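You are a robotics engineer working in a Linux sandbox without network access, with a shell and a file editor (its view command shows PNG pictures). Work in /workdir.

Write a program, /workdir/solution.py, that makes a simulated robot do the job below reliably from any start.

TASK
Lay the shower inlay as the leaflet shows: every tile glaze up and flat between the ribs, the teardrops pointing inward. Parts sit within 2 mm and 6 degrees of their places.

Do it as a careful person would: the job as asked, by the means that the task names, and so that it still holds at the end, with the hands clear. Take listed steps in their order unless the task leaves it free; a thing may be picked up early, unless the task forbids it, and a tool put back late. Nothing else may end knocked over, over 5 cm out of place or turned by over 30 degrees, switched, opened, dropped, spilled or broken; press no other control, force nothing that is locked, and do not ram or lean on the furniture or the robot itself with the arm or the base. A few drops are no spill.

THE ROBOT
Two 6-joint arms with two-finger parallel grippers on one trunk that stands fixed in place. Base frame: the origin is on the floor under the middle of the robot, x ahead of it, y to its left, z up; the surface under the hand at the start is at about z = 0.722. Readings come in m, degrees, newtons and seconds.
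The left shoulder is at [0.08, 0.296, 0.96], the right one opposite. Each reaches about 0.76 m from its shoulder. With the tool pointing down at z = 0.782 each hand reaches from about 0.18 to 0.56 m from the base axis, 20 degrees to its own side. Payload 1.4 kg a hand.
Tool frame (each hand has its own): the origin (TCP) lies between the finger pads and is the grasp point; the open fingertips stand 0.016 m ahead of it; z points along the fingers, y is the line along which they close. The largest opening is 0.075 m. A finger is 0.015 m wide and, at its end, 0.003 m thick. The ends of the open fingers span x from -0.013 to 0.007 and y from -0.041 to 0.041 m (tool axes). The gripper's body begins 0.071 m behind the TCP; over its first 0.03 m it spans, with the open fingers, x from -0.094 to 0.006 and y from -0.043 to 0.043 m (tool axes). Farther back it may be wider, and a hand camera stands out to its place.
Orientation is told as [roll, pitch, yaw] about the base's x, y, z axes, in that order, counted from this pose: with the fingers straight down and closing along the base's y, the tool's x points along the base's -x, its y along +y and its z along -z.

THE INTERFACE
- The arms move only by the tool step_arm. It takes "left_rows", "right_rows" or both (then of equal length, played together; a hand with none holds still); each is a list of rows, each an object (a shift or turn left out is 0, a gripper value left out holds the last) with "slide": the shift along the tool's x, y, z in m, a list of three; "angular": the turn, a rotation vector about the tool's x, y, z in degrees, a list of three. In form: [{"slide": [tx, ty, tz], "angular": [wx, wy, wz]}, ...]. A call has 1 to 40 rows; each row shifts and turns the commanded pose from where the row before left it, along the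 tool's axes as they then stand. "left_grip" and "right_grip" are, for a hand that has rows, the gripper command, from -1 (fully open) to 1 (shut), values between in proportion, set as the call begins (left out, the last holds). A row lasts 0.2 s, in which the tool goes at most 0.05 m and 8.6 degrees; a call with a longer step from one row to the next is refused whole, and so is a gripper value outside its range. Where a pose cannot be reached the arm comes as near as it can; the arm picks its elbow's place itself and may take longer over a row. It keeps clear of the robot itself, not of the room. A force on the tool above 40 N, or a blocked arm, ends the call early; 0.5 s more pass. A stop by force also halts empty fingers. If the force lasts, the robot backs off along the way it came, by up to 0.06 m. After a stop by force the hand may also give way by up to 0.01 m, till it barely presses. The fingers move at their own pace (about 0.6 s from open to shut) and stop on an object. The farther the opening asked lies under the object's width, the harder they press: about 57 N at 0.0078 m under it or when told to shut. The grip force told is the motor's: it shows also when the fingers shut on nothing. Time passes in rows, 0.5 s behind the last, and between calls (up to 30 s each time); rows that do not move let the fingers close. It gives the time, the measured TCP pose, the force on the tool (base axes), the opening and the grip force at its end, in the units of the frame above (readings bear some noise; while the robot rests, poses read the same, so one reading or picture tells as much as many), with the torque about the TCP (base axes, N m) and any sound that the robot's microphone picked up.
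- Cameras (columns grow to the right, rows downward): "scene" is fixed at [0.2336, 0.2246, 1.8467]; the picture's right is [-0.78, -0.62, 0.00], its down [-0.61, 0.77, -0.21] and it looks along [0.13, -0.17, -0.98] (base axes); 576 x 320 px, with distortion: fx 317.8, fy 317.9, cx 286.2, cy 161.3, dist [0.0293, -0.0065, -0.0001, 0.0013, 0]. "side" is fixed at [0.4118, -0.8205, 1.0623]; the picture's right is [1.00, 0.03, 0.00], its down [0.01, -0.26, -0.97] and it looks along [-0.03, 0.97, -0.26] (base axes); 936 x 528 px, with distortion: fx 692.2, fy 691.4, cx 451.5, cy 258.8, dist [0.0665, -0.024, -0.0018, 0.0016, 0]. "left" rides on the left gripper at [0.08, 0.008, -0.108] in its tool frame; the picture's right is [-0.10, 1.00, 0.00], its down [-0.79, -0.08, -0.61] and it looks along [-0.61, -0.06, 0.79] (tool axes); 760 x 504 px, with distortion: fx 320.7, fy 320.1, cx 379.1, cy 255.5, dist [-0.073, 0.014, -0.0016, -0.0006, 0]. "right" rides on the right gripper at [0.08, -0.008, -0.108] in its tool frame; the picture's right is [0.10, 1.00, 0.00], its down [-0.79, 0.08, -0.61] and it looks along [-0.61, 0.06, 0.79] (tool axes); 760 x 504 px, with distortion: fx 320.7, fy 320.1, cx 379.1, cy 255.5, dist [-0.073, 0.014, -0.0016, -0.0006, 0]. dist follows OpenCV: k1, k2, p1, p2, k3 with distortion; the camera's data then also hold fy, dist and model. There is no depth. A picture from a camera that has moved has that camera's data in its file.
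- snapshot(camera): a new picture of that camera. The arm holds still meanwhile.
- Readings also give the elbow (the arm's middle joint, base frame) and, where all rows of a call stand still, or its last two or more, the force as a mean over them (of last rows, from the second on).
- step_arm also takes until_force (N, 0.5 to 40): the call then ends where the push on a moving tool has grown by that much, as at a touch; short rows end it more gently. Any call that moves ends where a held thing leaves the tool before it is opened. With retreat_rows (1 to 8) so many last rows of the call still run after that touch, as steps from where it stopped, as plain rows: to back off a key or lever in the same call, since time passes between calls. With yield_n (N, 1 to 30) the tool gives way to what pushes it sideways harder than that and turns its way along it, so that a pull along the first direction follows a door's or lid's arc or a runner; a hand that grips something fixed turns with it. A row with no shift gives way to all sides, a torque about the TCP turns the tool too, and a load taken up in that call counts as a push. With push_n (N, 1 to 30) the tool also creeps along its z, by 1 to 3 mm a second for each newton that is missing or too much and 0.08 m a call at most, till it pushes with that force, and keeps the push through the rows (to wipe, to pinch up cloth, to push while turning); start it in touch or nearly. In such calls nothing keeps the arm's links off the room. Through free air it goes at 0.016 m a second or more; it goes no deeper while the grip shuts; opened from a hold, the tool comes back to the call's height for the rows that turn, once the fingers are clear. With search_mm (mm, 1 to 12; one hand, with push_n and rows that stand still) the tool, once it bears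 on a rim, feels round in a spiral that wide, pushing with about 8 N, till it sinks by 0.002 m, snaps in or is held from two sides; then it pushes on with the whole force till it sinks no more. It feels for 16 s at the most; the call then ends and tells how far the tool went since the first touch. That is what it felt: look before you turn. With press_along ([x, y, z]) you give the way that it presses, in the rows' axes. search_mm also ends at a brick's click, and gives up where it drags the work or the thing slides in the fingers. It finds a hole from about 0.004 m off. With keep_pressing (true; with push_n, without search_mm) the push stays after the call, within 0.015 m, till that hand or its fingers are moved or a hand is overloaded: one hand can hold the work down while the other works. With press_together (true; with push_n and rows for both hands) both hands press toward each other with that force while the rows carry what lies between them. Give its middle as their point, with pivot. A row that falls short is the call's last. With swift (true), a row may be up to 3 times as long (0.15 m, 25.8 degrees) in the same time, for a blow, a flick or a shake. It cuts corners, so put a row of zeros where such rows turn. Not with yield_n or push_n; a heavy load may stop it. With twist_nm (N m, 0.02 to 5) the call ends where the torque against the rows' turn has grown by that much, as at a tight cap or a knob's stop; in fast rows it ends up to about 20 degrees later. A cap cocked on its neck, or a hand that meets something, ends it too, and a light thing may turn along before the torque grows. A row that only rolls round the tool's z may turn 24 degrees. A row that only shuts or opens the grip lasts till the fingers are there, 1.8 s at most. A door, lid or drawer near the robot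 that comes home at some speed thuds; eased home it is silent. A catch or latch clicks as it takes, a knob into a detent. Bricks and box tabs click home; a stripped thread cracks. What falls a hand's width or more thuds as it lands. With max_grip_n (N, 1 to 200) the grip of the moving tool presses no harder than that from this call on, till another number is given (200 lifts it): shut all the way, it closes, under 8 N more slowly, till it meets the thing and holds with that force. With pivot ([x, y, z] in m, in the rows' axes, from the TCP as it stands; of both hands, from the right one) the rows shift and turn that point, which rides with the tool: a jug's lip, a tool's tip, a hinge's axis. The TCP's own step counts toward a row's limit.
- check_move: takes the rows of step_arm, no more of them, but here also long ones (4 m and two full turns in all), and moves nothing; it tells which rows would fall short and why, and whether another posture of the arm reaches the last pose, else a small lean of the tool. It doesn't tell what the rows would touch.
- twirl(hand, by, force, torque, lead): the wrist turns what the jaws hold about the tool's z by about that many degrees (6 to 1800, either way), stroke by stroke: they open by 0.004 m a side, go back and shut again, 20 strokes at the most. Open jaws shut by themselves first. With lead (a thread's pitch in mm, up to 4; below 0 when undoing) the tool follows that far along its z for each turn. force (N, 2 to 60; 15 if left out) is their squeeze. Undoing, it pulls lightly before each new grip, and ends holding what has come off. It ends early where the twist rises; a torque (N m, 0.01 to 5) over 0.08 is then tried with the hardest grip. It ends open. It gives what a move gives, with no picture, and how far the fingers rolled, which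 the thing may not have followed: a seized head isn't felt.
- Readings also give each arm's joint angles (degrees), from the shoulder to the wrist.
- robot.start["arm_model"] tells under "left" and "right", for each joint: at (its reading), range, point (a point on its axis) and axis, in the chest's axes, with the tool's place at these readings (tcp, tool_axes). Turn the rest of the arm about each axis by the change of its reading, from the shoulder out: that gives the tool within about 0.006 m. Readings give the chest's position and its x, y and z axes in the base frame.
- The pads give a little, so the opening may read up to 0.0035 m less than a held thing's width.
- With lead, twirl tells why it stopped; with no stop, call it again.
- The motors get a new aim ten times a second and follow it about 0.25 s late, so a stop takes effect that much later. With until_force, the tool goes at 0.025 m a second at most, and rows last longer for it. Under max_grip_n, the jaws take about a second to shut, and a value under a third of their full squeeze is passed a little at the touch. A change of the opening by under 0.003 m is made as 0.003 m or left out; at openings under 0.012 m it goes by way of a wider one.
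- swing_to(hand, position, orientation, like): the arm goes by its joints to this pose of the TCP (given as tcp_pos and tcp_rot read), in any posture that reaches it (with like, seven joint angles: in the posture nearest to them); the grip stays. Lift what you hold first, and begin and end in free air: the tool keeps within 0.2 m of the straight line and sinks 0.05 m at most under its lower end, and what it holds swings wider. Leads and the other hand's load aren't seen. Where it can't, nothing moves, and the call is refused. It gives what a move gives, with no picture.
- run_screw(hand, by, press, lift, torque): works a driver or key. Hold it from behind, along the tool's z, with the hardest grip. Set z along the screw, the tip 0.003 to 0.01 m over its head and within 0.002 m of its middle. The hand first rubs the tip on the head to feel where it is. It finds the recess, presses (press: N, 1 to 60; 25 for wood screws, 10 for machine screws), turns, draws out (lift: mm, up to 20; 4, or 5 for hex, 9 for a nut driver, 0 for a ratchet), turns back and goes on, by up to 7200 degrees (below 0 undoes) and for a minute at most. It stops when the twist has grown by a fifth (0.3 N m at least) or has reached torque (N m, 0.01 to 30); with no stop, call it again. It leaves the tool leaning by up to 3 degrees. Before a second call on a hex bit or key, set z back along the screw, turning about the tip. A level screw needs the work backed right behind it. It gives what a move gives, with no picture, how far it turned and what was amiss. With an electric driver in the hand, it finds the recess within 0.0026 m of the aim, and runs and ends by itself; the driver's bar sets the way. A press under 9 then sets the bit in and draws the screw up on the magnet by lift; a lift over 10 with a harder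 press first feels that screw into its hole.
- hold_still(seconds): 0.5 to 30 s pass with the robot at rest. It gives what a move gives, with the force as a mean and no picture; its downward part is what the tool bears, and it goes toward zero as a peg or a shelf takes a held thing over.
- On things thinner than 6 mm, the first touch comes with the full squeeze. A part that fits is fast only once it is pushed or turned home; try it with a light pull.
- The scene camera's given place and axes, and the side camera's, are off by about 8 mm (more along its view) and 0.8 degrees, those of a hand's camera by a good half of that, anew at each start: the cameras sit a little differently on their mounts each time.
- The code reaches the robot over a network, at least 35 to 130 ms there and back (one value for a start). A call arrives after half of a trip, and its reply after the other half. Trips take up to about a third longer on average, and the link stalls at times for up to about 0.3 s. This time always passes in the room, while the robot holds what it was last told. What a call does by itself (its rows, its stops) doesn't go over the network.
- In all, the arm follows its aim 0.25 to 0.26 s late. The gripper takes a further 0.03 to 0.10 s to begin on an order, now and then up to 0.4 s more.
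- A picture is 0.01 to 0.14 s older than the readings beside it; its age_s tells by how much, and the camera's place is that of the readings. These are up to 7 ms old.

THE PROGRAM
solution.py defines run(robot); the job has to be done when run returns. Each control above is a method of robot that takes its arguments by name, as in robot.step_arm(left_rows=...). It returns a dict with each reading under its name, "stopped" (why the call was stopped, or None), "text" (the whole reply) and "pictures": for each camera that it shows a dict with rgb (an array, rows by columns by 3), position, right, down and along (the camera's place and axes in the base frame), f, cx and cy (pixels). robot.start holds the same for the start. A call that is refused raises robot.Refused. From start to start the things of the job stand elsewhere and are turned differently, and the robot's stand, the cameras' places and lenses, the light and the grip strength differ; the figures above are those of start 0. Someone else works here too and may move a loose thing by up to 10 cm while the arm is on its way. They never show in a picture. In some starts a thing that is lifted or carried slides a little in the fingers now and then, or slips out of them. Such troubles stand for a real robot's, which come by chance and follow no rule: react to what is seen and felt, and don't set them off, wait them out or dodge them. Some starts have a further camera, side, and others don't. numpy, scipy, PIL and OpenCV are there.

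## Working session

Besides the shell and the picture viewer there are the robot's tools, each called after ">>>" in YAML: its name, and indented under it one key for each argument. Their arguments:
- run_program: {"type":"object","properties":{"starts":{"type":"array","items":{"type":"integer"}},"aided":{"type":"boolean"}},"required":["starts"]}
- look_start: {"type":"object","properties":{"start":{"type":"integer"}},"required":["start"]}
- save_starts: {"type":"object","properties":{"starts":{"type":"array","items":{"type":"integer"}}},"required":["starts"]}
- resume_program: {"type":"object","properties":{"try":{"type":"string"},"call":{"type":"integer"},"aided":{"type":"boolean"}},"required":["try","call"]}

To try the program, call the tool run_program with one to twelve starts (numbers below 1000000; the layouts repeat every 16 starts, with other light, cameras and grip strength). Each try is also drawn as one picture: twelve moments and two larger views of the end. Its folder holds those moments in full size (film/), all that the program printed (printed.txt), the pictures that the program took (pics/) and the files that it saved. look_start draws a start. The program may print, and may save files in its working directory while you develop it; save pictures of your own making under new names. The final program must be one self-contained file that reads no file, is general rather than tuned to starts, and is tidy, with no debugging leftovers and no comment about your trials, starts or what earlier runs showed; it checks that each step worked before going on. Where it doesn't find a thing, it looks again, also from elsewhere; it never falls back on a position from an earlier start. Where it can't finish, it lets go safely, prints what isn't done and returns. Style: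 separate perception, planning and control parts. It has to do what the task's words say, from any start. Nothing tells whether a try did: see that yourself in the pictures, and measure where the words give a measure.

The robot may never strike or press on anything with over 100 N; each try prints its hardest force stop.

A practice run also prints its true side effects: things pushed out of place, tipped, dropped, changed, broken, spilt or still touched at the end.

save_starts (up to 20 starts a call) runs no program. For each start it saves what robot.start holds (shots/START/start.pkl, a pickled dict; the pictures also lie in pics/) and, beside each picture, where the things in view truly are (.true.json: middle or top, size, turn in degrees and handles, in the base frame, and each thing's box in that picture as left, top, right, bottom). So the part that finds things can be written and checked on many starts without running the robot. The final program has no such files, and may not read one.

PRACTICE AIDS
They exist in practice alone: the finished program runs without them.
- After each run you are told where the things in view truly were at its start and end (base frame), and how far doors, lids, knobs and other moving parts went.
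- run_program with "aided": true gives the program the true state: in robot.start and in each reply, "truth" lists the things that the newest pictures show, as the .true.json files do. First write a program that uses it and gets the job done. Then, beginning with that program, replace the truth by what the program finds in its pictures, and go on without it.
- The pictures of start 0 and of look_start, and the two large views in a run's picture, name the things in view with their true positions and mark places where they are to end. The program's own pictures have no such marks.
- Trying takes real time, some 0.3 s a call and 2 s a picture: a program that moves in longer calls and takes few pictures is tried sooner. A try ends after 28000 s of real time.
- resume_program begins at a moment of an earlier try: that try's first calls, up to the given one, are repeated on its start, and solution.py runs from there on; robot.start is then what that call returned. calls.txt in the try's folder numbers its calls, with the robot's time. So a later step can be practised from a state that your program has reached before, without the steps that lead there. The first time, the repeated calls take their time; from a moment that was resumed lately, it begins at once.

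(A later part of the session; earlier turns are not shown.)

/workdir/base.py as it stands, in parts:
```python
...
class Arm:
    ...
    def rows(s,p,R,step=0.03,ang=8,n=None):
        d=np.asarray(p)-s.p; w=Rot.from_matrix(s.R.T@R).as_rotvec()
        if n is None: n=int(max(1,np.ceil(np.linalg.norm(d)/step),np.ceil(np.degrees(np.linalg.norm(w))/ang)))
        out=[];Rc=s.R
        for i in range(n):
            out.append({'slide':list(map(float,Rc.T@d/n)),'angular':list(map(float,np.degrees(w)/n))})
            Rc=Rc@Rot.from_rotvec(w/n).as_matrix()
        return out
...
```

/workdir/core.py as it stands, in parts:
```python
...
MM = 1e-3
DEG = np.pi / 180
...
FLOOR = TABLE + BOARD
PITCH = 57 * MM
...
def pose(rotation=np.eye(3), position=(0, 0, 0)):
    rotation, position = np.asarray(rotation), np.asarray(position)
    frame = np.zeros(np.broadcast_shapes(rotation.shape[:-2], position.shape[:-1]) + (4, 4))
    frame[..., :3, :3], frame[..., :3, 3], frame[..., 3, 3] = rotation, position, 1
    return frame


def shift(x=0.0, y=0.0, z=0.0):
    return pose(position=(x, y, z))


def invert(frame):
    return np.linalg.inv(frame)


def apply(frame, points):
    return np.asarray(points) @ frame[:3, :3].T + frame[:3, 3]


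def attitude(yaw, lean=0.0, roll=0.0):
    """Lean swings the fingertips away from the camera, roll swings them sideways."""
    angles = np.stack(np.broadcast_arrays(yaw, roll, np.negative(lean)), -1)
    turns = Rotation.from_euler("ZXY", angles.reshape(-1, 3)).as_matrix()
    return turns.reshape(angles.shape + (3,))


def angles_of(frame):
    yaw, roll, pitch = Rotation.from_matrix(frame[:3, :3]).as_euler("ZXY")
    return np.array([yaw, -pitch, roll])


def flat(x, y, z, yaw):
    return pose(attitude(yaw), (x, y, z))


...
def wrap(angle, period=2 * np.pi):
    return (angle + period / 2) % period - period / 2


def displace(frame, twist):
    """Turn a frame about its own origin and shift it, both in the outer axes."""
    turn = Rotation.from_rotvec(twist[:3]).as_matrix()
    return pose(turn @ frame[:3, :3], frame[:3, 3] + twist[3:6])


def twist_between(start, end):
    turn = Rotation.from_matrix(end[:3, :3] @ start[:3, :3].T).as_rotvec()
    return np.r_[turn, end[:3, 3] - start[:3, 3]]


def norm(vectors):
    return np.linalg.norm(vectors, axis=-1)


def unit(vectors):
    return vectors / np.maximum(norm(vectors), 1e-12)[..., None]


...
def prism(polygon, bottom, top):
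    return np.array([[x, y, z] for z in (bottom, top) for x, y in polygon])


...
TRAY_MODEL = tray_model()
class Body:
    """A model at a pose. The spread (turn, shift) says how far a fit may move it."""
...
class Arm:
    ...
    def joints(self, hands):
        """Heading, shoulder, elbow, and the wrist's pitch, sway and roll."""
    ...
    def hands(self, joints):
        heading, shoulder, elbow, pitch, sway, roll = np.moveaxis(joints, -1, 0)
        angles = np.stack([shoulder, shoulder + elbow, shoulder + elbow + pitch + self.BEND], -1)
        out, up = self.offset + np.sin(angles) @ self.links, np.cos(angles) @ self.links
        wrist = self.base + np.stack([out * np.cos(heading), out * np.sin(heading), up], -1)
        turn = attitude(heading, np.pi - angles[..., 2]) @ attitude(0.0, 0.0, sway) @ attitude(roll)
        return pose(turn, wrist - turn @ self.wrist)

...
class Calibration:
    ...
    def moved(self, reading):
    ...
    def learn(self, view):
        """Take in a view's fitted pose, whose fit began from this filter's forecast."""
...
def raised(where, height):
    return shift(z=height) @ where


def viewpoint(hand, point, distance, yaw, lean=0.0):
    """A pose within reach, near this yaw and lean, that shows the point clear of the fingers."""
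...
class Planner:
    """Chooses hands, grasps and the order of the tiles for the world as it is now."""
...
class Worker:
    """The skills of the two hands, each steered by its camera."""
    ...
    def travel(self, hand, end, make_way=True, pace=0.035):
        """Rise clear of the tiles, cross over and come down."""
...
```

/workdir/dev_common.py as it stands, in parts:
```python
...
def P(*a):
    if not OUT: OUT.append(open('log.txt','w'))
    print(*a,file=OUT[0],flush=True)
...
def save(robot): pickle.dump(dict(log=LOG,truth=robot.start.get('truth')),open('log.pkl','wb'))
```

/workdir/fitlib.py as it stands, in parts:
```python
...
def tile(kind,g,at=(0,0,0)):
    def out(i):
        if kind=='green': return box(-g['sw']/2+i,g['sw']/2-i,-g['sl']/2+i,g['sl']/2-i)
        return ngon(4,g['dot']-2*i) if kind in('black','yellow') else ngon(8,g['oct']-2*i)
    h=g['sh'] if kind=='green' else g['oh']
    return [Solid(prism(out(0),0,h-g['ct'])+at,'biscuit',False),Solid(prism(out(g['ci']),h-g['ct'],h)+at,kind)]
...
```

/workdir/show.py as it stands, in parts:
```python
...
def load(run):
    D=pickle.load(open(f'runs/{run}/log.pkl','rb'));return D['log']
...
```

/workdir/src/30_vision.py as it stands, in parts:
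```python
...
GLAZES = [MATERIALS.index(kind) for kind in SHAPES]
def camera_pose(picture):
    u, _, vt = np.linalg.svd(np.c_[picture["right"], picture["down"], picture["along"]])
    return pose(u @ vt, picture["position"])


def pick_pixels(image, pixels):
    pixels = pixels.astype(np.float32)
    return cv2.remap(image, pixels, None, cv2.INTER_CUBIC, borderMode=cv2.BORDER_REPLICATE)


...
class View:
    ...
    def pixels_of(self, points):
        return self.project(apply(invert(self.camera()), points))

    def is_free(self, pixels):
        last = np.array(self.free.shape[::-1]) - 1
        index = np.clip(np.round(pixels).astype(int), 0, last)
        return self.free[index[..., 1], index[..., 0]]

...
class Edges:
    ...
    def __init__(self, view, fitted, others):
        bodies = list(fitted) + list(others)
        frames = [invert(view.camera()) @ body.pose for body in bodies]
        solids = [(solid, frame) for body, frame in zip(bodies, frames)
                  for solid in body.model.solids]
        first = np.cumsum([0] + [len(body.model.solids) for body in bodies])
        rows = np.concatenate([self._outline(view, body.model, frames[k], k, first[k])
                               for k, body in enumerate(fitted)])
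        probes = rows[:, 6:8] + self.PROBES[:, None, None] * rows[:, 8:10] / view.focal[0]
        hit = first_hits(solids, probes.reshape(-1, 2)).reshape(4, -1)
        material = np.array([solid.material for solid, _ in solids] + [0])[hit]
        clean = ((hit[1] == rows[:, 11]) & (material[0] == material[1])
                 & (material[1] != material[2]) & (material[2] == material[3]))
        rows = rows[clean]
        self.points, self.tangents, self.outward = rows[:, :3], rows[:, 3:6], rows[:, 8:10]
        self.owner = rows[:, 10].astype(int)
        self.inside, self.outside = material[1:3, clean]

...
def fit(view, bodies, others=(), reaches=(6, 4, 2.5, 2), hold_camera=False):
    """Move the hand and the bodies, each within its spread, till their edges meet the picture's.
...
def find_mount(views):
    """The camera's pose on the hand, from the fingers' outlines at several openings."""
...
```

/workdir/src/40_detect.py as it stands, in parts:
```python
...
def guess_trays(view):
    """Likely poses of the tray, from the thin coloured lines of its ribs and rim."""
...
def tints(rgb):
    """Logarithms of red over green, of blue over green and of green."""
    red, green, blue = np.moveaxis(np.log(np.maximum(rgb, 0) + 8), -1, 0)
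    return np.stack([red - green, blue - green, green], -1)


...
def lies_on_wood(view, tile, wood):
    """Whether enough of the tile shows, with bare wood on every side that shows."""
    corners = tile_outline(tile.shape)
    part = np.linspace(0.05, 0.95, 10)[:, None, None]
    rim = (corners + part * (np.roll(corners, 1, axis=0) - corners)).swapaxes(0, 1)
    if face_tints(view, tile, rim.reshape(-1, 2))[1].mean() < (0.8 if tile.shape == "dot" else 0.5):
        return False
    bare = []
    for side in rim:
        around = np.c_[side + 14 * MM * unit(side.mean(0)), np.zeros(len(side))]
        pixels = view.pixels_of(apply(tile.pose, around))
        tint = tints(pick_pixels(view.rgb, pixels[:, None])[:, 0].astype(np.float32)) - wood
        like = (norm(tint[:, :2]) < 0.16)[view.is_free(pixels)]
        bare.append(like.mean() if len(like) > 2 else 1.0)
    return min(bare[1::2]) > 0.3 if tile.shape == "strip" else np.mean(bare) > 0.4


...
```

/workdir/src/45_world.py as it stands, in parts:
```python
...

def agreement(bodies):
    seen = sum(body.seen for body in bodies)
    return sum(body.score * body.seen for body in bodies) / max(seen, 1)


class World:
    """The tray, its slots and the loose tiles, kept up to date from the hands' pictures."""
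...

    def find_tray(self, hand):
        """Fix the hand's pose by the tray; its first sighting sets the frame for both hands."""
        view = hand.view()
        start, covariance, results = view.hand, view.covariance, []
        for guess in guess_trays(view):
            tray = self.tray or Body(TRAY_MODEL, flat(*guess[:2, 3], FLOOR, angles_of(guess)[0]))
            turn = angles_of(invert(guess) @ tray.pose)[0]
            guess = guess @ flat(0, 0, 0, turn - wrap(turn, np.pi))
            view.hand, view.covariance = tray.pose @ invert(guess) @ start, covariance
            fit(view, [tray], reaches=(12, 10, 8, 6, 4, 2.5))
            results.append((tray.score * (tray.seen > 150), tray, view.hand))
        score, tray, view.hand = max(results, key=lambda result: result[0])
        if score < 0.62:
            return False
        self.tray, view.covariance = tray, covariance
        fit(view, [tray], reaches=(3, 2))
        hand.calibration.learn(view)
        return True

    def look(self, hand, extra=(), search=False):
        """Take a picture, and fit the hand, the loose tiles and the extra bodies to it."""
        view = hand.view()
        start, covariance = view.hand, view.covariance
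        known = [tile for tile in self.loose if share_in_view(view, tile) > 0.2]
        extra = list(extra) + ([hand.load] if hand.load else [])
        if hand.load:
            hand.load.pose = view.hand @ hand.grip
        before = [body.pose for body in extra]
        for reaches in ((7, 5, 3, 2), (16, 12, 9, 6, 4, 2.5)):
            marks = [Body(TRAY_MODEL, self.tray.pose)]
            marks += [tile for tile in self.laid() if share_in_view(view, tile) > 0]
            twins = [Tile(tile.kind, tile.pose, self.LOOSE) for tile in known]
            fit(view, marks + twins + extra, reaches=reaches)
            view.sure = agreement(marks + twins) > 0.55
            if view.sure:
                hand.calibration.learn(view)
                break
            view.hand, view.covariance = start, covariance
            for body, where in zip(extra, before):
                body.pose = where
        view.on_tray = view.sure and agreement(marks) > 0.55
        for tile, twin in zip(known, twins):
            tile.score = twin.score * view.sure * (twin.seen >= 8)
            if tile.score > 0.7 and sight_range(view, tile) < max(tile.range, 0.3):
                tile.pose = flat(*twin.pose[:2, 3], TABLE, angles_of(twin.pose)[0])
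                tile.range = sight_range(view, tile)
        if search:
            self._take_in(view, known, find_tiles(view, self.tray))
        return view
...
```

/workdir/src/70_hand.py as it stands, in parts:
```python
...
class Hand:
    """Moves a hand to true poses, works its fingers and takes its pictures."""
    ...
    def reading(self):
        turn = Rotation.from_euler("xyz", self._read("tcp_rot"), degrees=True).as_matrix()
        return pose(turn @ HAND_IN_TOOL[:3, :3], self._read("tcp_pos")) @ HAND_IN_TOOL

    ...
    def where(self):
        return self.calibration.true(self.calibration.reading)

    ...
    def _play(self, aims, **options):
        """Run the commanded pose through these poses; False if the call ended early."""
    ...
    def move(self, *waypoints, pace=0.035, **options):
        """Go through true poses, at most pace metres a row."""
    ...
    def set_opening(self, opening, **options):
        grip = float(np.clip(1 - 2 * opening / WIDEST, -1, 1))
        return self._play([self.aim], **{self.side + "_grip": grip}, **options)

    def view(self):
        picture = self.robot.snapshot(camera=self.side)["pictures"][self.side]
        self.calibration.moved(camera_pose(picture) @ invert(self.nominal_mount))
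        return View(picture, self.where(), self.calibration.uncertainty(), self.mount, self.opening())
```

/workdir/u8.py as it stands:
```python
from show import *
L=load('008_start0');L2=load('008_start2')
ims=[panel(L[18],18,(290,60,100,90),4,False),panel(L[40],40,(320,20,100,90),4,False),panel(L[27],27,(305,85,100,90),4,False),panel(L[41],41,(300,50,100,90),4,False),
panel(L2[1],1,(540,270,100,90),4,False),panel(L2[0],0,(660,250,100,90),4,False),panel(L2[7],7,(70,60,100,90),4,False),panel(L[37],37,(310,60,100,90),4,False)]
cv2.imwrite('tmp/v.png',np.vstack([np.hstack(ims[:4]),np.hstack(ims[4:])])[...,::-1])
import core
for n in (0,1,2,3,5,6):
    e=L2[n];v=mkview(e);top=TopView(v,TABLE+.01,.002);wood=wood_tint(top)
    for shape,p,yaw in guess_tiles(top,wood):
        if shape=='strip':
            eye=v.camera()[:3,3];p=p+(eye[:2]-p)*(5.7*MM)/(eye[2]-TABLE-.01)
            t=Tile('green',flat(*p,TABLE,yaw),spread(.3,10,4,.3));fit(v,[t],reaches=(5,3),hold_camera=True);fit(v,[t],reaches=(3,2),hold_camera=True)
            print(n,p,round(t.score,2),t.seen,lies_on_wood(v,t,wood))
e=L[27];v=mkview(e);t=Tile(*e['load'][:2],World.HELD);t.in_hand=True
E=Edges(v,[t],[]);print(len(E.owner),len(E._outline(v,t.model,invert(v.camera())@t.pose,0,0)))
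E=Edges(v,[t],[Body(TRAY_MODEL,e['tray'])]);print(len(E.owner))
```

View /workdir/tmp/v.png

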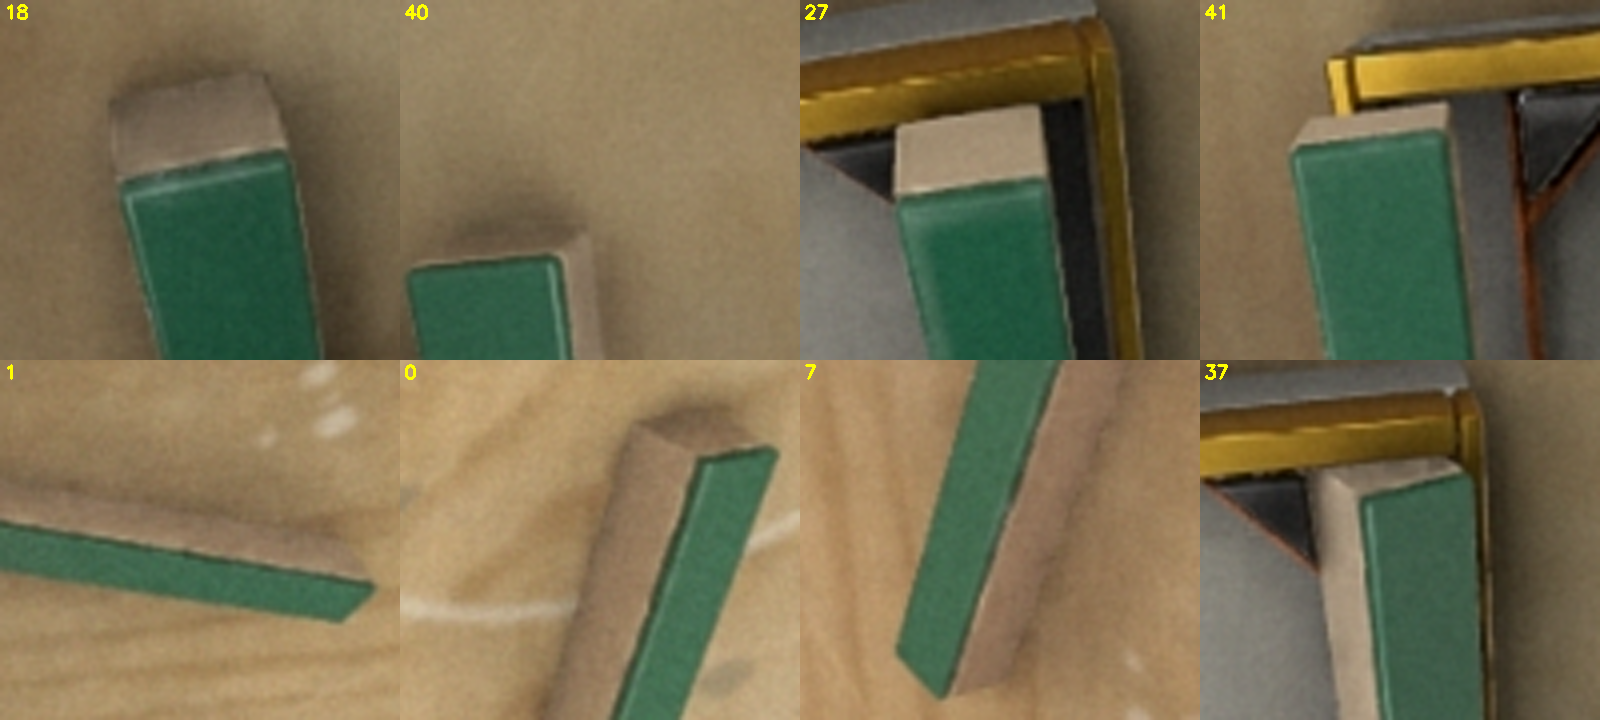

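```bash
cd /workdir && python - <<'E'
s=open('src/30_vision.py').read()
s=s.replace('''        clean = ((hit[1] == rows[:, 11]) & (material[0] == material[1])
                 & (material[1] != material[2]) & (material[2] == material[3]))
''','''        rimmed = np.isin(material[1], GLAZES) & (hit[2] == hit[1] - 1)
        clean = ((hit[1] == rows[:, 11]) & (material[0] == material[1])
                 & (material[1] != material[2]) & ((material[2] == material[3]) | rimmed))
''')
s=s.replace("self.inside, self.outside = material[1:3, clean]","self.inside, self.outside = material[1::2, clean]")
open('src/30_vision.py','w').write(s)
s=open('src/40_detect.py').read()
s=s.replace('''        around = np.c_[side + 14 * MM * unit(side.mean(0)), np.zeros(len(side))]
        pixels = view.pixels_of(apply(tile.pose, around))
        tint = tints(pick_pixels(view.rgb, pixels[:, None])[:, 0].astype(np.float32)) - wood
        like = (norm(tint[:, :2]) < 0.16)[view.is_free(pixels)]
''','''        around = prism(side + 13 * MM * unit(side.mean(0)), 0, tile.height)
        pixels = view.pixels_of(apply(tile.pose, around)).reshape(2, -1, 2)
        tint = tints(pick_pixels(view.rgb, pixels).astype(np.float32)) - wood
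        like = (norm(tint[..., :2]) < 0.16).any(0)[view.is_free(pixels).all(0)]
''')
open('src/40_detect.py','w').write(s)
s=open('src/70_hand.py').read()
s=s.replace('''        self.calibration.moved(camera_pose(picture) @ invert(self.nominal_mount))
''','')
open('src/70_hand.py','w').write(s)
s=open('src/45_world.py').read()
a=s.index('    def find_tray');b=s.index('    def look(')
s=s[:a]+'''    def find_tray(self, hand):
        """Fix the hand's pose by the tray; its first sighting sets the frame for both hands."""
        view = hand.view()
        start, covariance = view.hand, view.covariance

        def attempt(guess, reaches):
            tray = self.tray or Body(TRAY_MODEL, flat(*guess[:2, 3], FLOOR, angles_of(guess)[0]))
            turn = angles_of(invert(guess) @ tray.pose)[0]
            guess = guess @ flat(0, 0, 0, turn - wrap(turn, np.pi))
            view.hand, view.covariance = tray.pose @ invert(guess) @ start, covariance
            fit(view, [tray], reaches=reaches)
            return tray.score * (tray.seen > 150), start @ invert(view.hand) @ tray.pose

        def best(guesses, reaches):
            return max((attempt(guess, reaches) for guess in guesses), key=lambda result: result[0])

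        _, seen = best(guess_trays(view), (12, 10, 8, 6, 4, 2.5))
        lattice = itertools.product((-PITCH, 0, PITCH), repeat=2)
        score, seen = best([seen @ shift(u, v) for u, v in lattice], (3, 2))
        if score < 0.62:
            return False
        self.tray = self.tray or Body(TRAY_MODEL, flat(*seen[:2, 3], FLOOR, angles_of(seen)[0]))
        attempt(seen, (3, 2))
        hand.calibration.learn(view)
        return True

'''+s[b:]
s=s.replace('''def agreement(bodies):
    seen = sum(body.seen for body in bodies)
    return sum(body.score * body.seen for body in bodies) / max(seen, 1)
''','''def agree(bodies):
    """Whether a fair part of these bodies' edges lies on bodies that fit the picture well."""
    good = sum(body.seen for body in bodies if body.score > 0.55)
    return good > max(12, 0.4 * sum(body.seen for body in bodies))
''')
s=s.replace("view.sure = agreement(marks + twins) > 0.55","view.sure = agree(marks + twins)").replace("agreement(marks) > 0.55","agree(marks)")
open('src/45_world.py','w').write(s)
E
cat > dev_b.py <<'E'
def run(robot):
    try: run2(robot)
    except Exception: P(traceback.format_exc())
    save(robot)
def run2(robot):
    H=[Hand(robot,s) for s in('left','right')];W=World();K=Worker(W,H);PL=Planner(W,H)
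    for h in H: h.move(flat(.33,h.sign*.44,.90,h.sign*.3))
    rng=np.random.default_rng(0);R=[]
    for h in H:
        V=[]
        for w in(.075,.028): h.set_opening(w);V.append(h.view())
        h.mount,sc=find_mount(V);P(h.side,'mount',twist_between(h.nominal_mount,h.mount)*U,sc)
        h.set_opening(.0)
        sg=h.sign
        K.travel(h,viewpoint(h,[.44,.05,FLOOR] if W.tray is None else W.tray.pose[:3,3],.33,-sg*60*DEG));P('tray',W.find_tray(h),W.tray.pose[:3,3])
        c=W.tray.pose[:3,3]
        for d,yaw,lean in((.2,-100,0),(.2,0,15)):
            K.travel(h,viewpoint(h,c,d,sg*yaw*DEG,lean*DEG));W.look(h,search=True)
        T=pose(attitude(-90*DEG,0) if sg>0 else attitude(45*DEG,20*DEG),c+[0,0,.03])
        K.travel(h,T);W.look(h);W.look(h);base=h.aim;ref=h.where()
        J=np.array([twist_between(base,h.arm.hands(h.arm.joints(base)+d*DEG))*U for d in np.eye(6)]);P(h.arm.joints(base)/DEG);P(J)
        exc=np.array([.5,-.7,-.7,-1,1,1])*DEG
        for var in range(7):
            E=[];E2=[]
            for k in range(9):
                off=rng.uniform(-1,1,6)*np.r_[[.25*DEG]*3,[1.2*MM]*3];aim=displace(base,off);q=h.arm.joints(aim)
                F=lambda *f:[h.arm.hands(q+x*exc) for x in f]
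                if var==0: aims=[aim,aim]
                if var==1: aims=F(1,1,.6,.3,.1,0,0)
                if var==2: aims=[raised(aim,z*MM) for z in(8,8,5,2.5,.8,0,0)]
                if var==3: aims=[displace(h.aim,twist_between(h.aim,aim)*f) for f in(.25,.5,.75,1,1,1)]
                if var==4: aims=F(1,1,0,0)
                if var==5: aims=F(.7,-.5,.35,-.22,.12,-.05,0,0)
                if var==6: aims=F(1,1,.7,.4,.25,.15,.1,.05,0)
                h._play(aims);v=W.look(h);E.append((twist_between(ref,v.hand)-off)*U);E2.append(twist_between(aim,h.reading())*U)
            E=np.array(E);E2=np.array(E2);R.append((E,E2));P('VAR',h.side,var,'true sd',E.std(0),'mean',E.mean(0),'read sd',E2.std(0))
    pickle.dump(R,open('R.pkl','wb'))
E
python build.py dev_common.py dev_b.py; python u8.py
```

```text
0 [0.23 0.1 ] 0.86 274 False
0 [0.23 0.14] 0.84 248 False
0 [ 0.63 -0.18] 1.0 129 True
0 [ 0.63 -0.11] 0.79 124 True
1 [0.58 0.21] 1.0 136 True
1 [0.58 0.23] 0.92 145 True
2 [0.57 0.19] 0.69 153 True
2 [0.58 0.21] 0.73 148 True
3 [0.23 0.14] 0.63 110 False
3 [0.23 0.16] 0.74 129 False
3 [0.57 0.21] 1.0 162 True
6 [0.22 0.14] 0.46 68 False
6 [0.22 0.23] 0.47 137 False
6 [0.22 0.34] 0.26 168 False
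6 [0.22 0.43] 0.44 115 False
6 [0.57 0.21] 1.0 152 True
102 102
102
```

>>> run_program:
  starts: [2]

```text
start 2: the program ran to its end; ended at 304 s after 283 calls; force stops 0; side effects: none; picture: runs/009_start2/film.png
truly, at the start (base frame, m): teardrop tile middle [0.315, -0.192, 0.727], turned -179.0 degrees; white octagon tile middle [0.536, -0.096, 0.727], turned 18.0 degrees; white octagon tile middle [0.398, 0.371, 0.727], turned -89.0 degrees; teardrop tile middle [0.265, 0.261, 0.727], turned 100.0 degrees; white octagon tile middle [0.272, -0.108, 0.727], turned -88.0 degrees; red octagon tile middle [0.545, -0.206, 0.727], turned -84.0 degrees; red octagon tile middle [0.285, 0.348, 0.727], turned -177.0 degrees; white octagon tile middle [0.424, -0.105, 0.727], turned -99.0 degrees; teardrop tile middle [0.472, 0.255, 0.727], turned 1.0 degrees; white octagon tile middle [0.384, 0.284, 0.727], turned -100.0 degrees; white octagon tile middle [0.529, 0.39, 0.727], turned -92.0 degrees; teardrop tile middle [0.449, -0.206, 0.727], turned -89.0 degrees; black dot tile middle [0.374, -0.23, 0.727], turned -109.0 degrees; yellow dot tile middle [0.47, 0.383, 0.727], turned -17.0 degrees; black dot tile middle [0.384, -0.287, 0.727], turned -120.0 degrees; black dot tile middle [0.459, 0.479, 0.727], turned -64.0 degrees
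truly, at the end (base frame, m): teardrop tile middle [0.315, -0.192, 0.727], turned -179.0 degrees; white octagon tile middle [0.536, -0.096, 0.727], turned 18.0 degrees; white octagon tile middle [0.398, 0.371, 0.727], turned -89.0 degrees; teardrop tile middle [0.265, 0.261, 0.727], turned 100.0 degrees; white octagon tile middle [0.272, -0.108, 0.727], turned -88.0 degrees; red octagon tile middle [0.545, -0.206, 0.727], turned -84.0 degrees; red octagon tile middle [0.285, 0.348, 0.727], turned -177.0 degrees; white octagon tile middle [0.424, -0.105, 0.727], turned -99.0 degrees; teardrop tile middle [0.472, 0.255, 0.727], turned 1.0 degrees; white octagon tile middle [0.384, 0.284, 0.727], turned -100.0 degrees; white octagon tile middle [0.529, 0.39, 0.727], turned -92.0 degrees; teardrop tile middle [0.449, -0.206, 0.727], turned -89.0 degrees; black dot tile middle [0.374, -0.23, 0.727], turned -109.0 degrees; yellow dot tile middle [0.47, 0.383, 0.727], turned -17.0 degrees; black dot tile middle [0.384, -0.287, 0.727], turned -120.0 degrees; black dot tile middle [0.459, 0.479, 0.727], turned -64.0 degrees
```

```bash
cd /workdir && grep -v '^  #' runs/009_start2/log.txt | cut -c1-200; grep '^  #' runs/009_start2/log.txt | sed -n '1,8p;68,74p' | cut -c1-100
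```

```text
left mount [ 0.21  0.13 -0.23  3.71 -0.23 -6.12] 0.9772268471779763
tray True [0.4  0.1  0.73]
[-36.47  47.61  69.87  51.49  -0.64 -53.58]
[[-0.   -0.    1.    3.55  6.    0.  ]
 [ 0.59  0.8  -0.   -2.76  2.04 -6.56]
 [ 0.59  0.8  -0.   -5.23  3.87 -3.13]
 [ 0.59  0.8  -0.   -3.57  2.64  0.76]
 [ 0.8  -0.59 -0.05  1.92  2.54  0.68]
 [ 0.04 -0.02  1.   -0.86 -0.01  0.04]]
VAR left 0 true sd [0.1  0.15 0.19 0.87 0.71 0.97] mean [-0.07 -0.19 -0.29 -0.26 -0.47 -1.35] read sd [0.08 0.15 0.16 0.82 0.4  0.88]
VAR left 1 true sd [0.06 0.12 0.08 0.66 0.62 0.66] mean [-0.11 -0.49 -0.11  0.62 -0.03 -0.38] read sd [0.07 0.14 0.1  0.65 0.33 0.57]
VAR left 2 true sd [0.13 0.1  0.15 0.56 0.44 0.46] mean [-0.1  -0.35 -0.33 -0.06 -0.82  0.55] read sd [0.13 0.1  0.14 0.55 0.29 0.46]
VAR left 3 true sd [0.13 0.14 0.2  0.41 0.49 0.75] mean [-0.05 -0.25 -0.36 -0.1  -0.   -0.81] read sd [0.13 0.15 0.12 0.33 0.33 0.63]
VAR left 4 true sd [0.13 0.1  0.09 0.68 0.62 0.61] mean [-0.05 -0.58  0.    1.65  1.06 -0.46] read sd [0.12 0.1  0.12 0.54 0.52 0.63]
VAR left 5 true sd [0.13 0.1  0.1  0.74 0.62 0.52] mean [-0.09 -0.36 -0.37  0.03  0.52 -1.37] read sd [0.12 0.1  0.08 0.67 0.47 0.49]
VAR left 6 true sd [0.08 0.09 0.13 0.78 0.59 0.25] mean [-0.   -0.56  0.    0.12  1.22 -0.96] read sd [0.08 0.1  0.15 0.77 0.46 0.23]
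right mount [-0.18  0.11 -0.41 -6.13  0.28  1.01] 1.0
tray True [0.4  0.1  0.73]
[47.03 59.52 46.33 44.98  1.35 -1.24]
[[-0.    0.    1.   -6.64  5.95  0.  ]
 [-0.73  0.68  0.   -2.37 -2.54 -8.54]
 [-0.73  0.68  0.   -3.94 -4.23 -4.55]
 [-0.73  0.68  0.   -3.1  -3.32 -0.32]
 [ 0.66  0.71  0.27 -2.35  2.14  0.12]
 [-0.16 -0.21  0.96  0.62 -0.59 -0.02]]
VAR right 0 true sd [0.15 0.19 0.13 0.88 0.75 1.14] mean [ 0.13 -0.07  0.41 -1.6   0.07 -1.67] read sd [0.14 0.18 0.13 0.62 0.48 0.94]
VAR right 1 true sd [0.1  0.12 0.08 0.58 0.52 0.68] mean [ 0.29 -0.16  0.9  -2.6   2.17 -1.24] read sd [0.1  0.13 0.07 0.44 0.55 0.63]
VAR right 2 true sd [0.12 0.16 0.12 0.58 0.52 0.91] mean [ 0.18 -0.07  0.59 -2.57  1.36 -0.51] read sd [0.12 0.15 0.11 0.37 0.51 0.78]
VAR right 3 true sd [0.18 0.12 0.1  0.98 0.58 0.97] mean [ 0.11 -0.22  0.51 -2.51  0.26 -1.79] read sd [0.17 0.11 0.12 0.73 0.52 0.78]
VAR right 4 true sd [0.11 0.05 0.09 0.61 0.52 0.75] mean [ 0.3  -0.1   0.91 -3.33  2.67 -0.74] read sd [0.12 0.06 0.1  0.62 0.52 0.69]
VAR right 5 true sd [0.08 0.08 0.11 0.53 0.42 0.63] mean [ 0.13 -0.12  0.54 -3.    1.43 -2.38] read sd [0.07 0.08 0.11 0.44 0.4  0.52]
VAR right 6 true sd [0.08 0.08 0.08 0.86 0.45 0.95] mean [ 0.2  -0.19  0.89 -3.16  2.26 -2.2 ] read sd [0.1  0.12 0.09 0.78 0.4  0.87]
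  #0 l sure11 d[ 0.45 -0.42  0.22  2.81  0.65  1.19] z85.8 loose 4
  #1 l sure11 d[ 0.18  0.31 -0.21  0.66 -1.71  0.61] z89.0 loose 9
  #2 l sure11 d[ 0.12  0.24 -0.01 -0.01  1.53  1.15] z43.9
  #3 l sure11 d[ 0.  0. -0. -0.  0. -0.] z43.9
  #4 l sure11 d[ 0.05  0.07  0.04 -0.23  0.16 -0.28] z41.7
  #5 l sure11 d[ 0.01 -0.08 -0.19 -0.24 -0.48 -0.06] z41.8
  #6 l sure11 d[ 0.   -0.01  0.08  0.09  0.21 -0.05] z41.8
  #7 l sure11 d[-0.   -0.    0.   -0.02  0.01  0.02] z41.8
  #67 r sure11 d[ 1.03 -0.64  0.15 -0.12 -2.56  1.17] z81.1 loose 10
  #68 r sure11 d[ 0.14 -0.87  0.1  -3.72 -3.6   0.68] z85.4 loose 11
  #69 r sure11 d[ 0.03  0.01 -0.27  2.08 -1.19  1.14] z45.0
  #70 r sure11 d[-0.  0. -0. -0. -0. -0.] z45.0
  #71 r sure11 d[-0.    0.   -0.05  0.33 -0.69  0.07] z43.6
  #72 r sure11 d[-0.08  0.07  0.07 -0.49  0.14 -0.91] z42.7
  #73 r sure11 d[ 0.04 -0.03  0.06 -0.46  0.62  0.75] z44.3
```

```bash
cd /workdir && cat > u9.py <<'E'
from show import *
R=pickle.load(open('runs/009_start2/R.pkl','rb'));rng=np.random.default_rng(0)
Js=[np.array([[-0,0,1,3.55,6,0],[.59,.8,0,-2.76,2.04,-6.56],[.59,.8,0,-5.23,3.87,-3.13],[.59,.8,0,-3.57,2.64,.76],[.8,-.59,-.05,1.92,2.54,.68],[.04,-.02,1,-.86,-.01,.04]]),
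np.array([[0,0,1,-6.64,5.95,0],[-.73,.68,0,-2.37,-2.54,-8.54],[-.73,.68,0,-3.94,-4.23,-4.55],[-.73,.68,0,-3.1,-3.32,-.32],[.66,.71,.27,-2.35,2.14,.12],[-.16,-.21,.96,.62,-.59,-.02]])]
for i,(E,E2) in enumerate(R):
    off=np.array([rng.uniform(-1,1,6)*np.r_[[.25]*3,[1.2]*3] for k in range(9)]);Ji=np.linalg.inv(Js[i//7])
    q=off@Ji;e=E@Ji;e2=E2@Ji
    print(i//7,i%7,'true jsd',e.std(0),'read',e2.std(0),'mean',e2.mean(0),'slope',np.array([np.polyfit(q[:,k],e[:,k],1)[0] for k in range(6)]))
    if i in(1,6,7): print(np.c_[q,np.full(9,9),e-e.mean(0),np.full(9,9),e2])
E
python u9.py; tail -5 runs/009_start2/calls.txt | cut -c1-300
```

```text
0 0 true jsd [0.1  0.19 0.29 0.17 0.11 0.15] read [0.08 0.19 0.29 0.2  0.1  0.16] mean [ 0.02  0.18 -0.2  -0.   -0.01  0.08] slope [-0.98 -0.52  0.04 -0.1  -0.59 -0.99]
0 1 true jsd [0.09 0.14 0.33 0.29 0.05 0.11] read [0.06 0.15 0.34 0.32 0.06 0.15] mean [ 0.04 -0.06  0.   -0.22  0.12  0.14] slope [-0.62 -0.47  0.01  0.3  -0.05  0.  ]
[[-0.03  0.12  0.02 -0.33  0.04  0.01  9.    0.03 -0.2   0.37 -0.22 -0.04 -0.1   9.    0.06 -0.24  0.34 -0.41  0.08  0.03]
 [-0.08 -0.13  0.11 -0.14  0.06 -0.13  9.    0.09  0.13 -0.28  0.28 -0.1  -0.24  9.    0.13  0.09 -0.34  0.12  0.03 -0.16]
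 [ 0.06 -0.24  0.17  0.17 -0.25 -0.14  9.    0.03  0.13 -0.07  0.01 -0.01 -0.02  9.    0.08  0.06 -0.07 -0.17  0.07  0.06]
 [ 0.08 -0.04 -0.23  0.43 -0.16 -0.09  9.   -0.19  0.15 -0.26  0.21 -0.02  0.15  9.   -0.07  0.1  -0.26  0.01  0.12  0.35]
 [-0.06  0.06 -0.24  0.29  0.18  0.2   9.    0.03 -0.15  0.31 -0.29  0.02  0.11  9.    0.02 -0.24  0.38 -0.59  0.15  0.32]
 [ 0.04  0.3  -0.71  0.48 -0.11  0.06  9.    0.03 -0.16  0.18 -0.2   0.01 -0.02  9.    0.07 -0.22  0.19 -0.46  0.16  0.1 ]
 [ 0.16  0.17 -0.53  0.68  0.05 -0.4   9.   -0.09  0.18 -0.55  0.55  0.01  0.1   9.    0.02  0.16 -0.58  0.38  0.12  0.2 ]
 [ 0.19  0.3  -0.42  0.21 -0.28 -0.01  9.   -0.03 -0.07  0.49 -0.4   0.04  0.02  9.   -0.05 -0.14  0.45 -0.59  0.15  0.23]
 [-0.02  0.16 -0.52  0.62  0.   -0.1   9.    0.09 -0.01 -0.2   0.05  0.09  0.01  9.    0.08 -0.09 -0.1  -0.23  0.24  0.12]]
0 2 true jsd [0.08 0.12 0.15 0.16 0.1  0.16] read [0.06 0.13 0.19 0.19 0.08 0.15] mean [ 0.   -0.07 -0.15  0.05  0.08  0.09] slope [-0.51  0.43  0.16  0.29 -0.36 -0.56]
0 3 true jsd [0.1  0.15 0.2  0.23 0.12 0.17] read [0.07 0.15 0.23 0.26 0.13 0.15] mean [ 0.08  0.04 -0.05 -0.07  0.08 -0.05] slope [-0.84 -0.35  0.    0.06 -0.53 -0.56]
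0 4 true jsd [0.06 0.11 0.17 0.15 0.14 0.12] read [0.05 0.11 0.18 0.17 0.13 0.11] mean [ 0.16 -0.02 -0.01 -0.27  0.21  0.11] slope [ 0.04 -0.34 -0.09 -0.14 -0.55  0.53]
0 5 true jsd [0.07 0.11 0.26 0.2  0.08 0.13] read [0.05 0.12 0.26 0.22 0.09 0.11] mean [ 0.1  -0.06  0.24 -0.36  0.08 -0.09] slope [-0.37 -0.24 -0.05 -0.23 -0.12  0.05]
0 6 true jsd [0.07 0.14 0.28 0.2  0.06 0.15] read [0.07 0.14 0.26 0.19 0.07 0.15] mean [ 0.06 -0.21  0.49 -0.56  0.25  0.25] slope [-0.3   0.23  0.21 -0.24  0.24  0.41]
[[-0.07  0.13 -0.12 -0.02  0.13 -0.09  9.    0.03  0.25 -0.63  0.39  0.01 -0.33  9.    0.12  0.05 -0.1  -0.21  0.31 -0.08]
 [-0.29 -0.16  0.12  0.05  0.26  0.31  9.    0.13 -0.11  0.24 -0.17  0.11 -0.16  9.    0.15 -0.37  0.74 -0.75  0.37  0.11]
 [-0.17  0.2  -0.48  0.38  0.1   0.03  9.   -0.04  0.22 -0.35  0.23  0.03  0.14  9.    0.06 -0.02  0.2  -0.34  0.29  0.35]
 [-0.16  0.02 -0.05  0.15  0.03  0.22  9.    0.04 -0.04  0.17 -0.13  0.08  0.02  9.    0.05 -0.26  0.66 -0.7   0.32  0.27]
 [ 0.05 -0.03 -0.06  0.26 -0.2   0.15  9.    0.02 -0.16  0.2  -0.29 -0.05 -0.02  9.    0.08 -0.38  0.69 -0.82  0.18  0.29]
 [ 0.08  0.1  -0.08 -0.21 -0.09  0.02  9.   -0.02 -0.02  0.07  0.05 -0.02  0.07  9.    0.07 -0.2   0.54 -0.51  0.22  0.3 ]
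 [-0.2   0.29 -0.2   0.04  0.1   0.19  9.   -0.01 -0.02  0.06 -0.09  0.01  0.12  9.    0.06 -0.26  0.61 -0.67  0.26  0.33]
 [-0.12 -0.17  0.39 -0.32  0.11  0.36  9.   -0.02  0.01 -0.02  0.11 -0.11  0.17  9.    0.08 -0.12  0.39 -0.42  0.15  0.45]
 [ 0.02  0.27 -0.44  0.19 -0.18  0.04  9.   -0.13 -0.13  0.25 -0.09 -0.05 -0.    9.   -0.1  -0.3   0.67 -0.59  0.19  0.21]]
1 0 true jsd [0.1  0.22 0.46 0.42 0.14 0.09] read [0.05 0.23 0.47 0.41 0.12 0.1 ] mean [-0.07  0.09 -0.28  0.29  0.06  0.01] slope [-1.01 -0.45 -0.29 -0.57 -0.33 -0.22]
[[ 0.15  0.1  -0.   -0.14 -0.12 -0.36  9.   -0.18  0.27 -0.81  0.83  0.01  0.08  9.   -0.15  0.4  -1.11  1.13  0.08  0.13]
 [-0.02  0.09 -0.26  0.15  0.22 -0.1   9.    0.   -0.11  0.46 -0.28 -0.15 -0.17  9.   -0.06 -0.12  0.2  -0.   -0.08 -0.16]
 [-0.1   0.38 -0.55  0.14  0.25  0.13  9.    0.09 -0.09 -0.24  0.24 -0.22 -0.04  9.   -0.07  0.01 -0.46  0.46 -0.11 -0.  ]
 [-0.01 -0.59  0.91 -0.55 -0.07 -0.01  9.    0.01  0.5  -0.75  0.61  0.09  0.09  9.   -0.03  0.56 -1.01  0.86  0.11  0.11]
 [-0.02  0.01 -0.22  0.19 -0.32  0.02  9.    0.01 -0.13  0.42 -0.27  0.13  0.06  9.   -0.04 -0.08  0.21 -0.02  0.17  0.09]
 [ 0.07  0.53 -1.09  0.71 -0.04  0.17  9.   -0.08 -0.19  0.1  -0.21 -0.16 -0.09  9.   -0.07 -0.05 -0.23  0.11 -0.14 -0.11]
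 [-0.16  0.21 -0.3   0.04  0.35  0.21  9.    0.16  0.01  0.25 -0.27  0.07 -0.07  9.   -0.09  0.15 -0.14  0.12  0.18 -0.1 ]
 [ 0.11 -0.25  0.47 -0.32 -0.08  0.05  9.   -0.1  -0.08  0.41 -0.37  0.2   0.04  9.   -0.13  0.03  0.11 -0.06  0.21  0.03]
 [-0.1   0.02 -0.1   0.1   0.12 -0.14  9.    0.09 -0.18  0.17 -0.28  0.04  0.08  9.    0.01 -0.09 -0.07  0.01  0.07  0.09]]
1 1 true jsd [0.06 0.18 0.43 0.31 0.12 0.08] read [0.06 0.18 0.41 0.29 0.14 0.07] mean [-0.03  0.02 -0.21  0.11  0.14  0.24] slope [ 0.21  0.05 -0.16 -0.39  0.48  0.07]
1 2 true jsd [0.05 0.26 0.47 0.32 0.15 0.12] read [0.06 0.28 0.51 0.34 0.14 0.11] mean [-0.02  0.03 -0.38  0.43  0.03 -0.01] slope [-1.01 -0.3  -0.37 -0.42 -0.67 -0.54]
1 3 true jsd [0.12 0.22 0.44 0.31 0.15 0.12] read [0.07 0.23 0.46 0.32 0.15 0.12] mean [ 0.05 -0.18  0.29 -0.11 -0.13 -0.01] slope [-0.99 -0.93 -0.6  -0.72 -1.   -1.  ]
1 4 true jsd [0.06 0.21 0.36 0.23 0.1  0.12] read [0.07 0.22 0.38 0.24 0.13 0.13] mean [ 0.04  0.02 -0.31  0.27  0.13  0.12] slope [ 0.18 -0.26 -0.13 -0.16  0.46  0.26]
1 5 true jsd [0.05 0.13 0.22 0.19 0.05 0.11] read [0.05 0.1  0.2  0.18 0.05 0.14] mean [ 0.07  0.07 -0.07  0.07 -0.02 -0.09] slope [-0.3   0.29  0.29  0.26 -0.05 -0.16]
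1 6 true jsd [0.06 0.13 0.46 0.33 0.1  0.04] read [0.06 0.15 0.48 0.35 0.14 0.06] mean [ 0.06  0.08 -0.09 -0.04  0.03  0.15] slope [ 0.25 -0.    0.34  0.46  0.32  0.06]
279 299.2 s snapshot
280 301.7 s step_arm
281 301.8 s snapshot
282 304.2 s step_arm
283 304.3 s snapshot
```

```bash
cd /workdir && cat > u10.py <<'E'
from show import *
for run in sys.argv[1:]:
  L=load(run);n=0
  while n<len(L):
    if L[n]['load'] and not L[n-1]['load']:
        g0=L[n]['grip0'];m=n;G=[]
        while L[m]['load']: G.append(invert(L[m]['hand'])@L[m]['load'][1]);m+=1
        e=L[m-1];T=invert(e['tray'])@e['load'][1];s=''
        if L[m]['extra']:
            F=invert(e['tray'])@L[m]['extra'][0][1];s=f'release-final {(T[:3,3]-F[:3,3])/MM} fz {F[2,3]/MM:.1f}'
        print(n,e['load'][0],'lean',round(angles_of(e['hand'])[1]/DEG),'g0',g0[[0,2],3]/MM,'dz',np.array([(g[2,3]-g0[2,3])/MM for g in G])[[0,1,-1]],'dx',round((G[-1][0,3]-g0[0,3])/MM,1),s);n=m
    n+=1
E
python u10.py 008_start0 008_start2 | head -32; python show.py 008_start0 185,186,188,195,196,54,60,61 zn
```

```text
26 green lean 10 g0 [ 64.17 -21.56] dz [0.03 0.04 0.08] dx 0.5 release-final [-0.06 -0.78  4.62] fz 0.2
41 green lean -1 g0 [56.43 -8.95] dz [-1.18 -1.64 -1.85] dx -1.2 release-final [-4.09  3.83  2.6 ] fz 1.9
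55 red lean 0 g0 [ 3.88 -4.98] dz [0.67 0.84 0.83] dx -0.1 release-final [ 0.34 -0.47  6.18] fz -0.6
68 red lean 14 g0 [-0.15 -6.09] dz [-1.45 -1.53 -1.86] dx 1.0 release-final [-0.17  0.34  3.45] fz -0.3
83 white lean 1 g0 [ 6.04 -3.81] dz [0.93 1.33 1.66] dx -0.9 release-final [-0.13  0.17  7.28] fz 0.4
91 white lean 0 g0 [ 5.03 -4.87] dz [0.24 3.18 0.3 ] dx -0.1 release-final [ 0.25 -0.32  6.14] fz 0.1
100 white lean 1 g0 [ 5.72 -5.27] dz [0.68 0.49 0.67] dx -1.2 release-final [0.52 0.18 4.78] fz 0.3
111 white lean 0 g0 [ 5.44 -4.93] dz [0.53 0.36 0.3 ] dx 0.4 release-final [ 0.6  -0.4   7.15] fz 0.1
128 white lean 5 g0 [ 3.03 -4.79] dz [1.24 1.45 1.14] dx -0.0 release-final [ 0.6  -0.14  7.88] fz -0.3
138 white lean -1 g0 [ 5.35 -4.39] dz [-1.42 -2.06 -1.65] dx -0.3 release-final [-0.48  0.23  9.05] fz -0.3
160 blue lean 0 g0 [ 5.38 -5.28] dz [0.3  0.21 0.45] dx -0.8 release-final [0.69 0.55 4.86] fz 1.0
168 blue lean -1 g0 [ 4.35 -3.95] dz [0.51 0.39 0.21] dx -0.4 release-final [ 0.36 -0.34  8.06] fz -0.6
186 blue lean 14 g0 [ 0.25 -5.2 ] dz [-0.99 -1.13 -2.24] dx 1.7 release-final [-1.86  1.77 -0.23] fz 2.1
200 blue lean 19 g0 [-1.26 -3.82] dz [1.2  0.65 0.34] dx 2.8 release-final [ 1.19 -0.11 11.21] fz -0.4
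213 yellow lean 1 g0 [ 4.6  -4.67] dz [-0.15 -0.17  0.04] dx -0.2 release-final [ 0.64 -0.43  8.37] fz -0.7
231 black lean 1 g0 [ 4.8  -5.24] dz [-0.33 -0.36 -0.36] dx -0.5 release-final [-0.61 -3.47  6.69] fz -0.9
245 black lean 0 g0 [ 2.92 -4.24] dz [0.35 0.38 0.35] dx 0.6 release-final [1.91 1.82 6.49] fz 0.8
256 yellow lean 0 g0 [ 4.5  -5.24] dz [-0.26 -0.23 -0.28] dx -0.8 release-final [ 0.4  -0.45  7.39] fz -1.2
267 black lean 13 g0 [-0.23 -5.12] dz [-0.33 -0.52 -0.64] dx -0.4 release-final [0.04 0.48 5.63] fz -0.7
283 black lean 24 g0 [-2.44 -3.76] dz [0.26 0.27 0.27] dx 0.4 release-final [-0.07  0.89  7.4 ] fz -1.2
19 red lean 1 g0 [ 2.24 -5.37] dz [0.36 0.46 0.46] dx 0.2 release-final [0.03 0.38 5.58] fz -0.5
26 white lean 2 g0 [ 3.05 -3.92] dz [1.35 1.92 2.2 ] dx -0.0 release-final [0.6  0.34 8.82] fz -0.0
34 white lean 2 g0 [ 3.96 -5.21] dz [1.1  1.36 1.62] dx -1.0 release-final [ 0.23 -0.4   8.17] fz 0.0
50 blue lean -1 g0 [ 3.99 -4.54] dz [0.09 0.01 0.16] dx 1.4 release-final [0.6  0.14 4.71] fz 1.0
59 blue lean 0 g0 [ 4.27 -4.9 ] dz [-0.03  0.1  -0.29] dx 0.5 release-final [1.29 0.48 4.68] fz 0.7
73 blue lean 0 g0 [ 4.42 -4.46] dz [0. 0. 0.] dx -0.0 release-final [-0.27 -0.58  5.47] fz 0.0
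83 blue lean 20 g0 [-1.28 -4.05] dz [0. 0. 0.] dx -0.0 release-final [0.55 0.22 7.54] fz 0.0
92 black lean 0 g0 [ 3.74 -3.62] dz [0.81 0.86 0.85] dx 1.6 release-final [1.27 0.25 9.49] fz -1.0
106 yellow lean 1 g0 [ 4.   -3.48] dz [0.41 0.43 0.45] dx 1.2 release-final [ 0.28 -0.39  8.98] fz -1.1
116 black lean 10 g0 [ 2.22 -5.04] dz [0. 0. 0.] dx -0.0 release-final [0.29 0.34 6.97] fz 0.0
126 yellow lean 0 g0 [ 4.   -4.19] dz [0.43 0.36 0.79] dx 1.1 release-final [-4.71 -0.03  7.66] fz -1.2
143 black lean 21 g0 [-0.69 -4.59] dz [-0. -0. -0.] dx -0.0 release-final [ 0.22 -0.    7.07] fz 0.0
```

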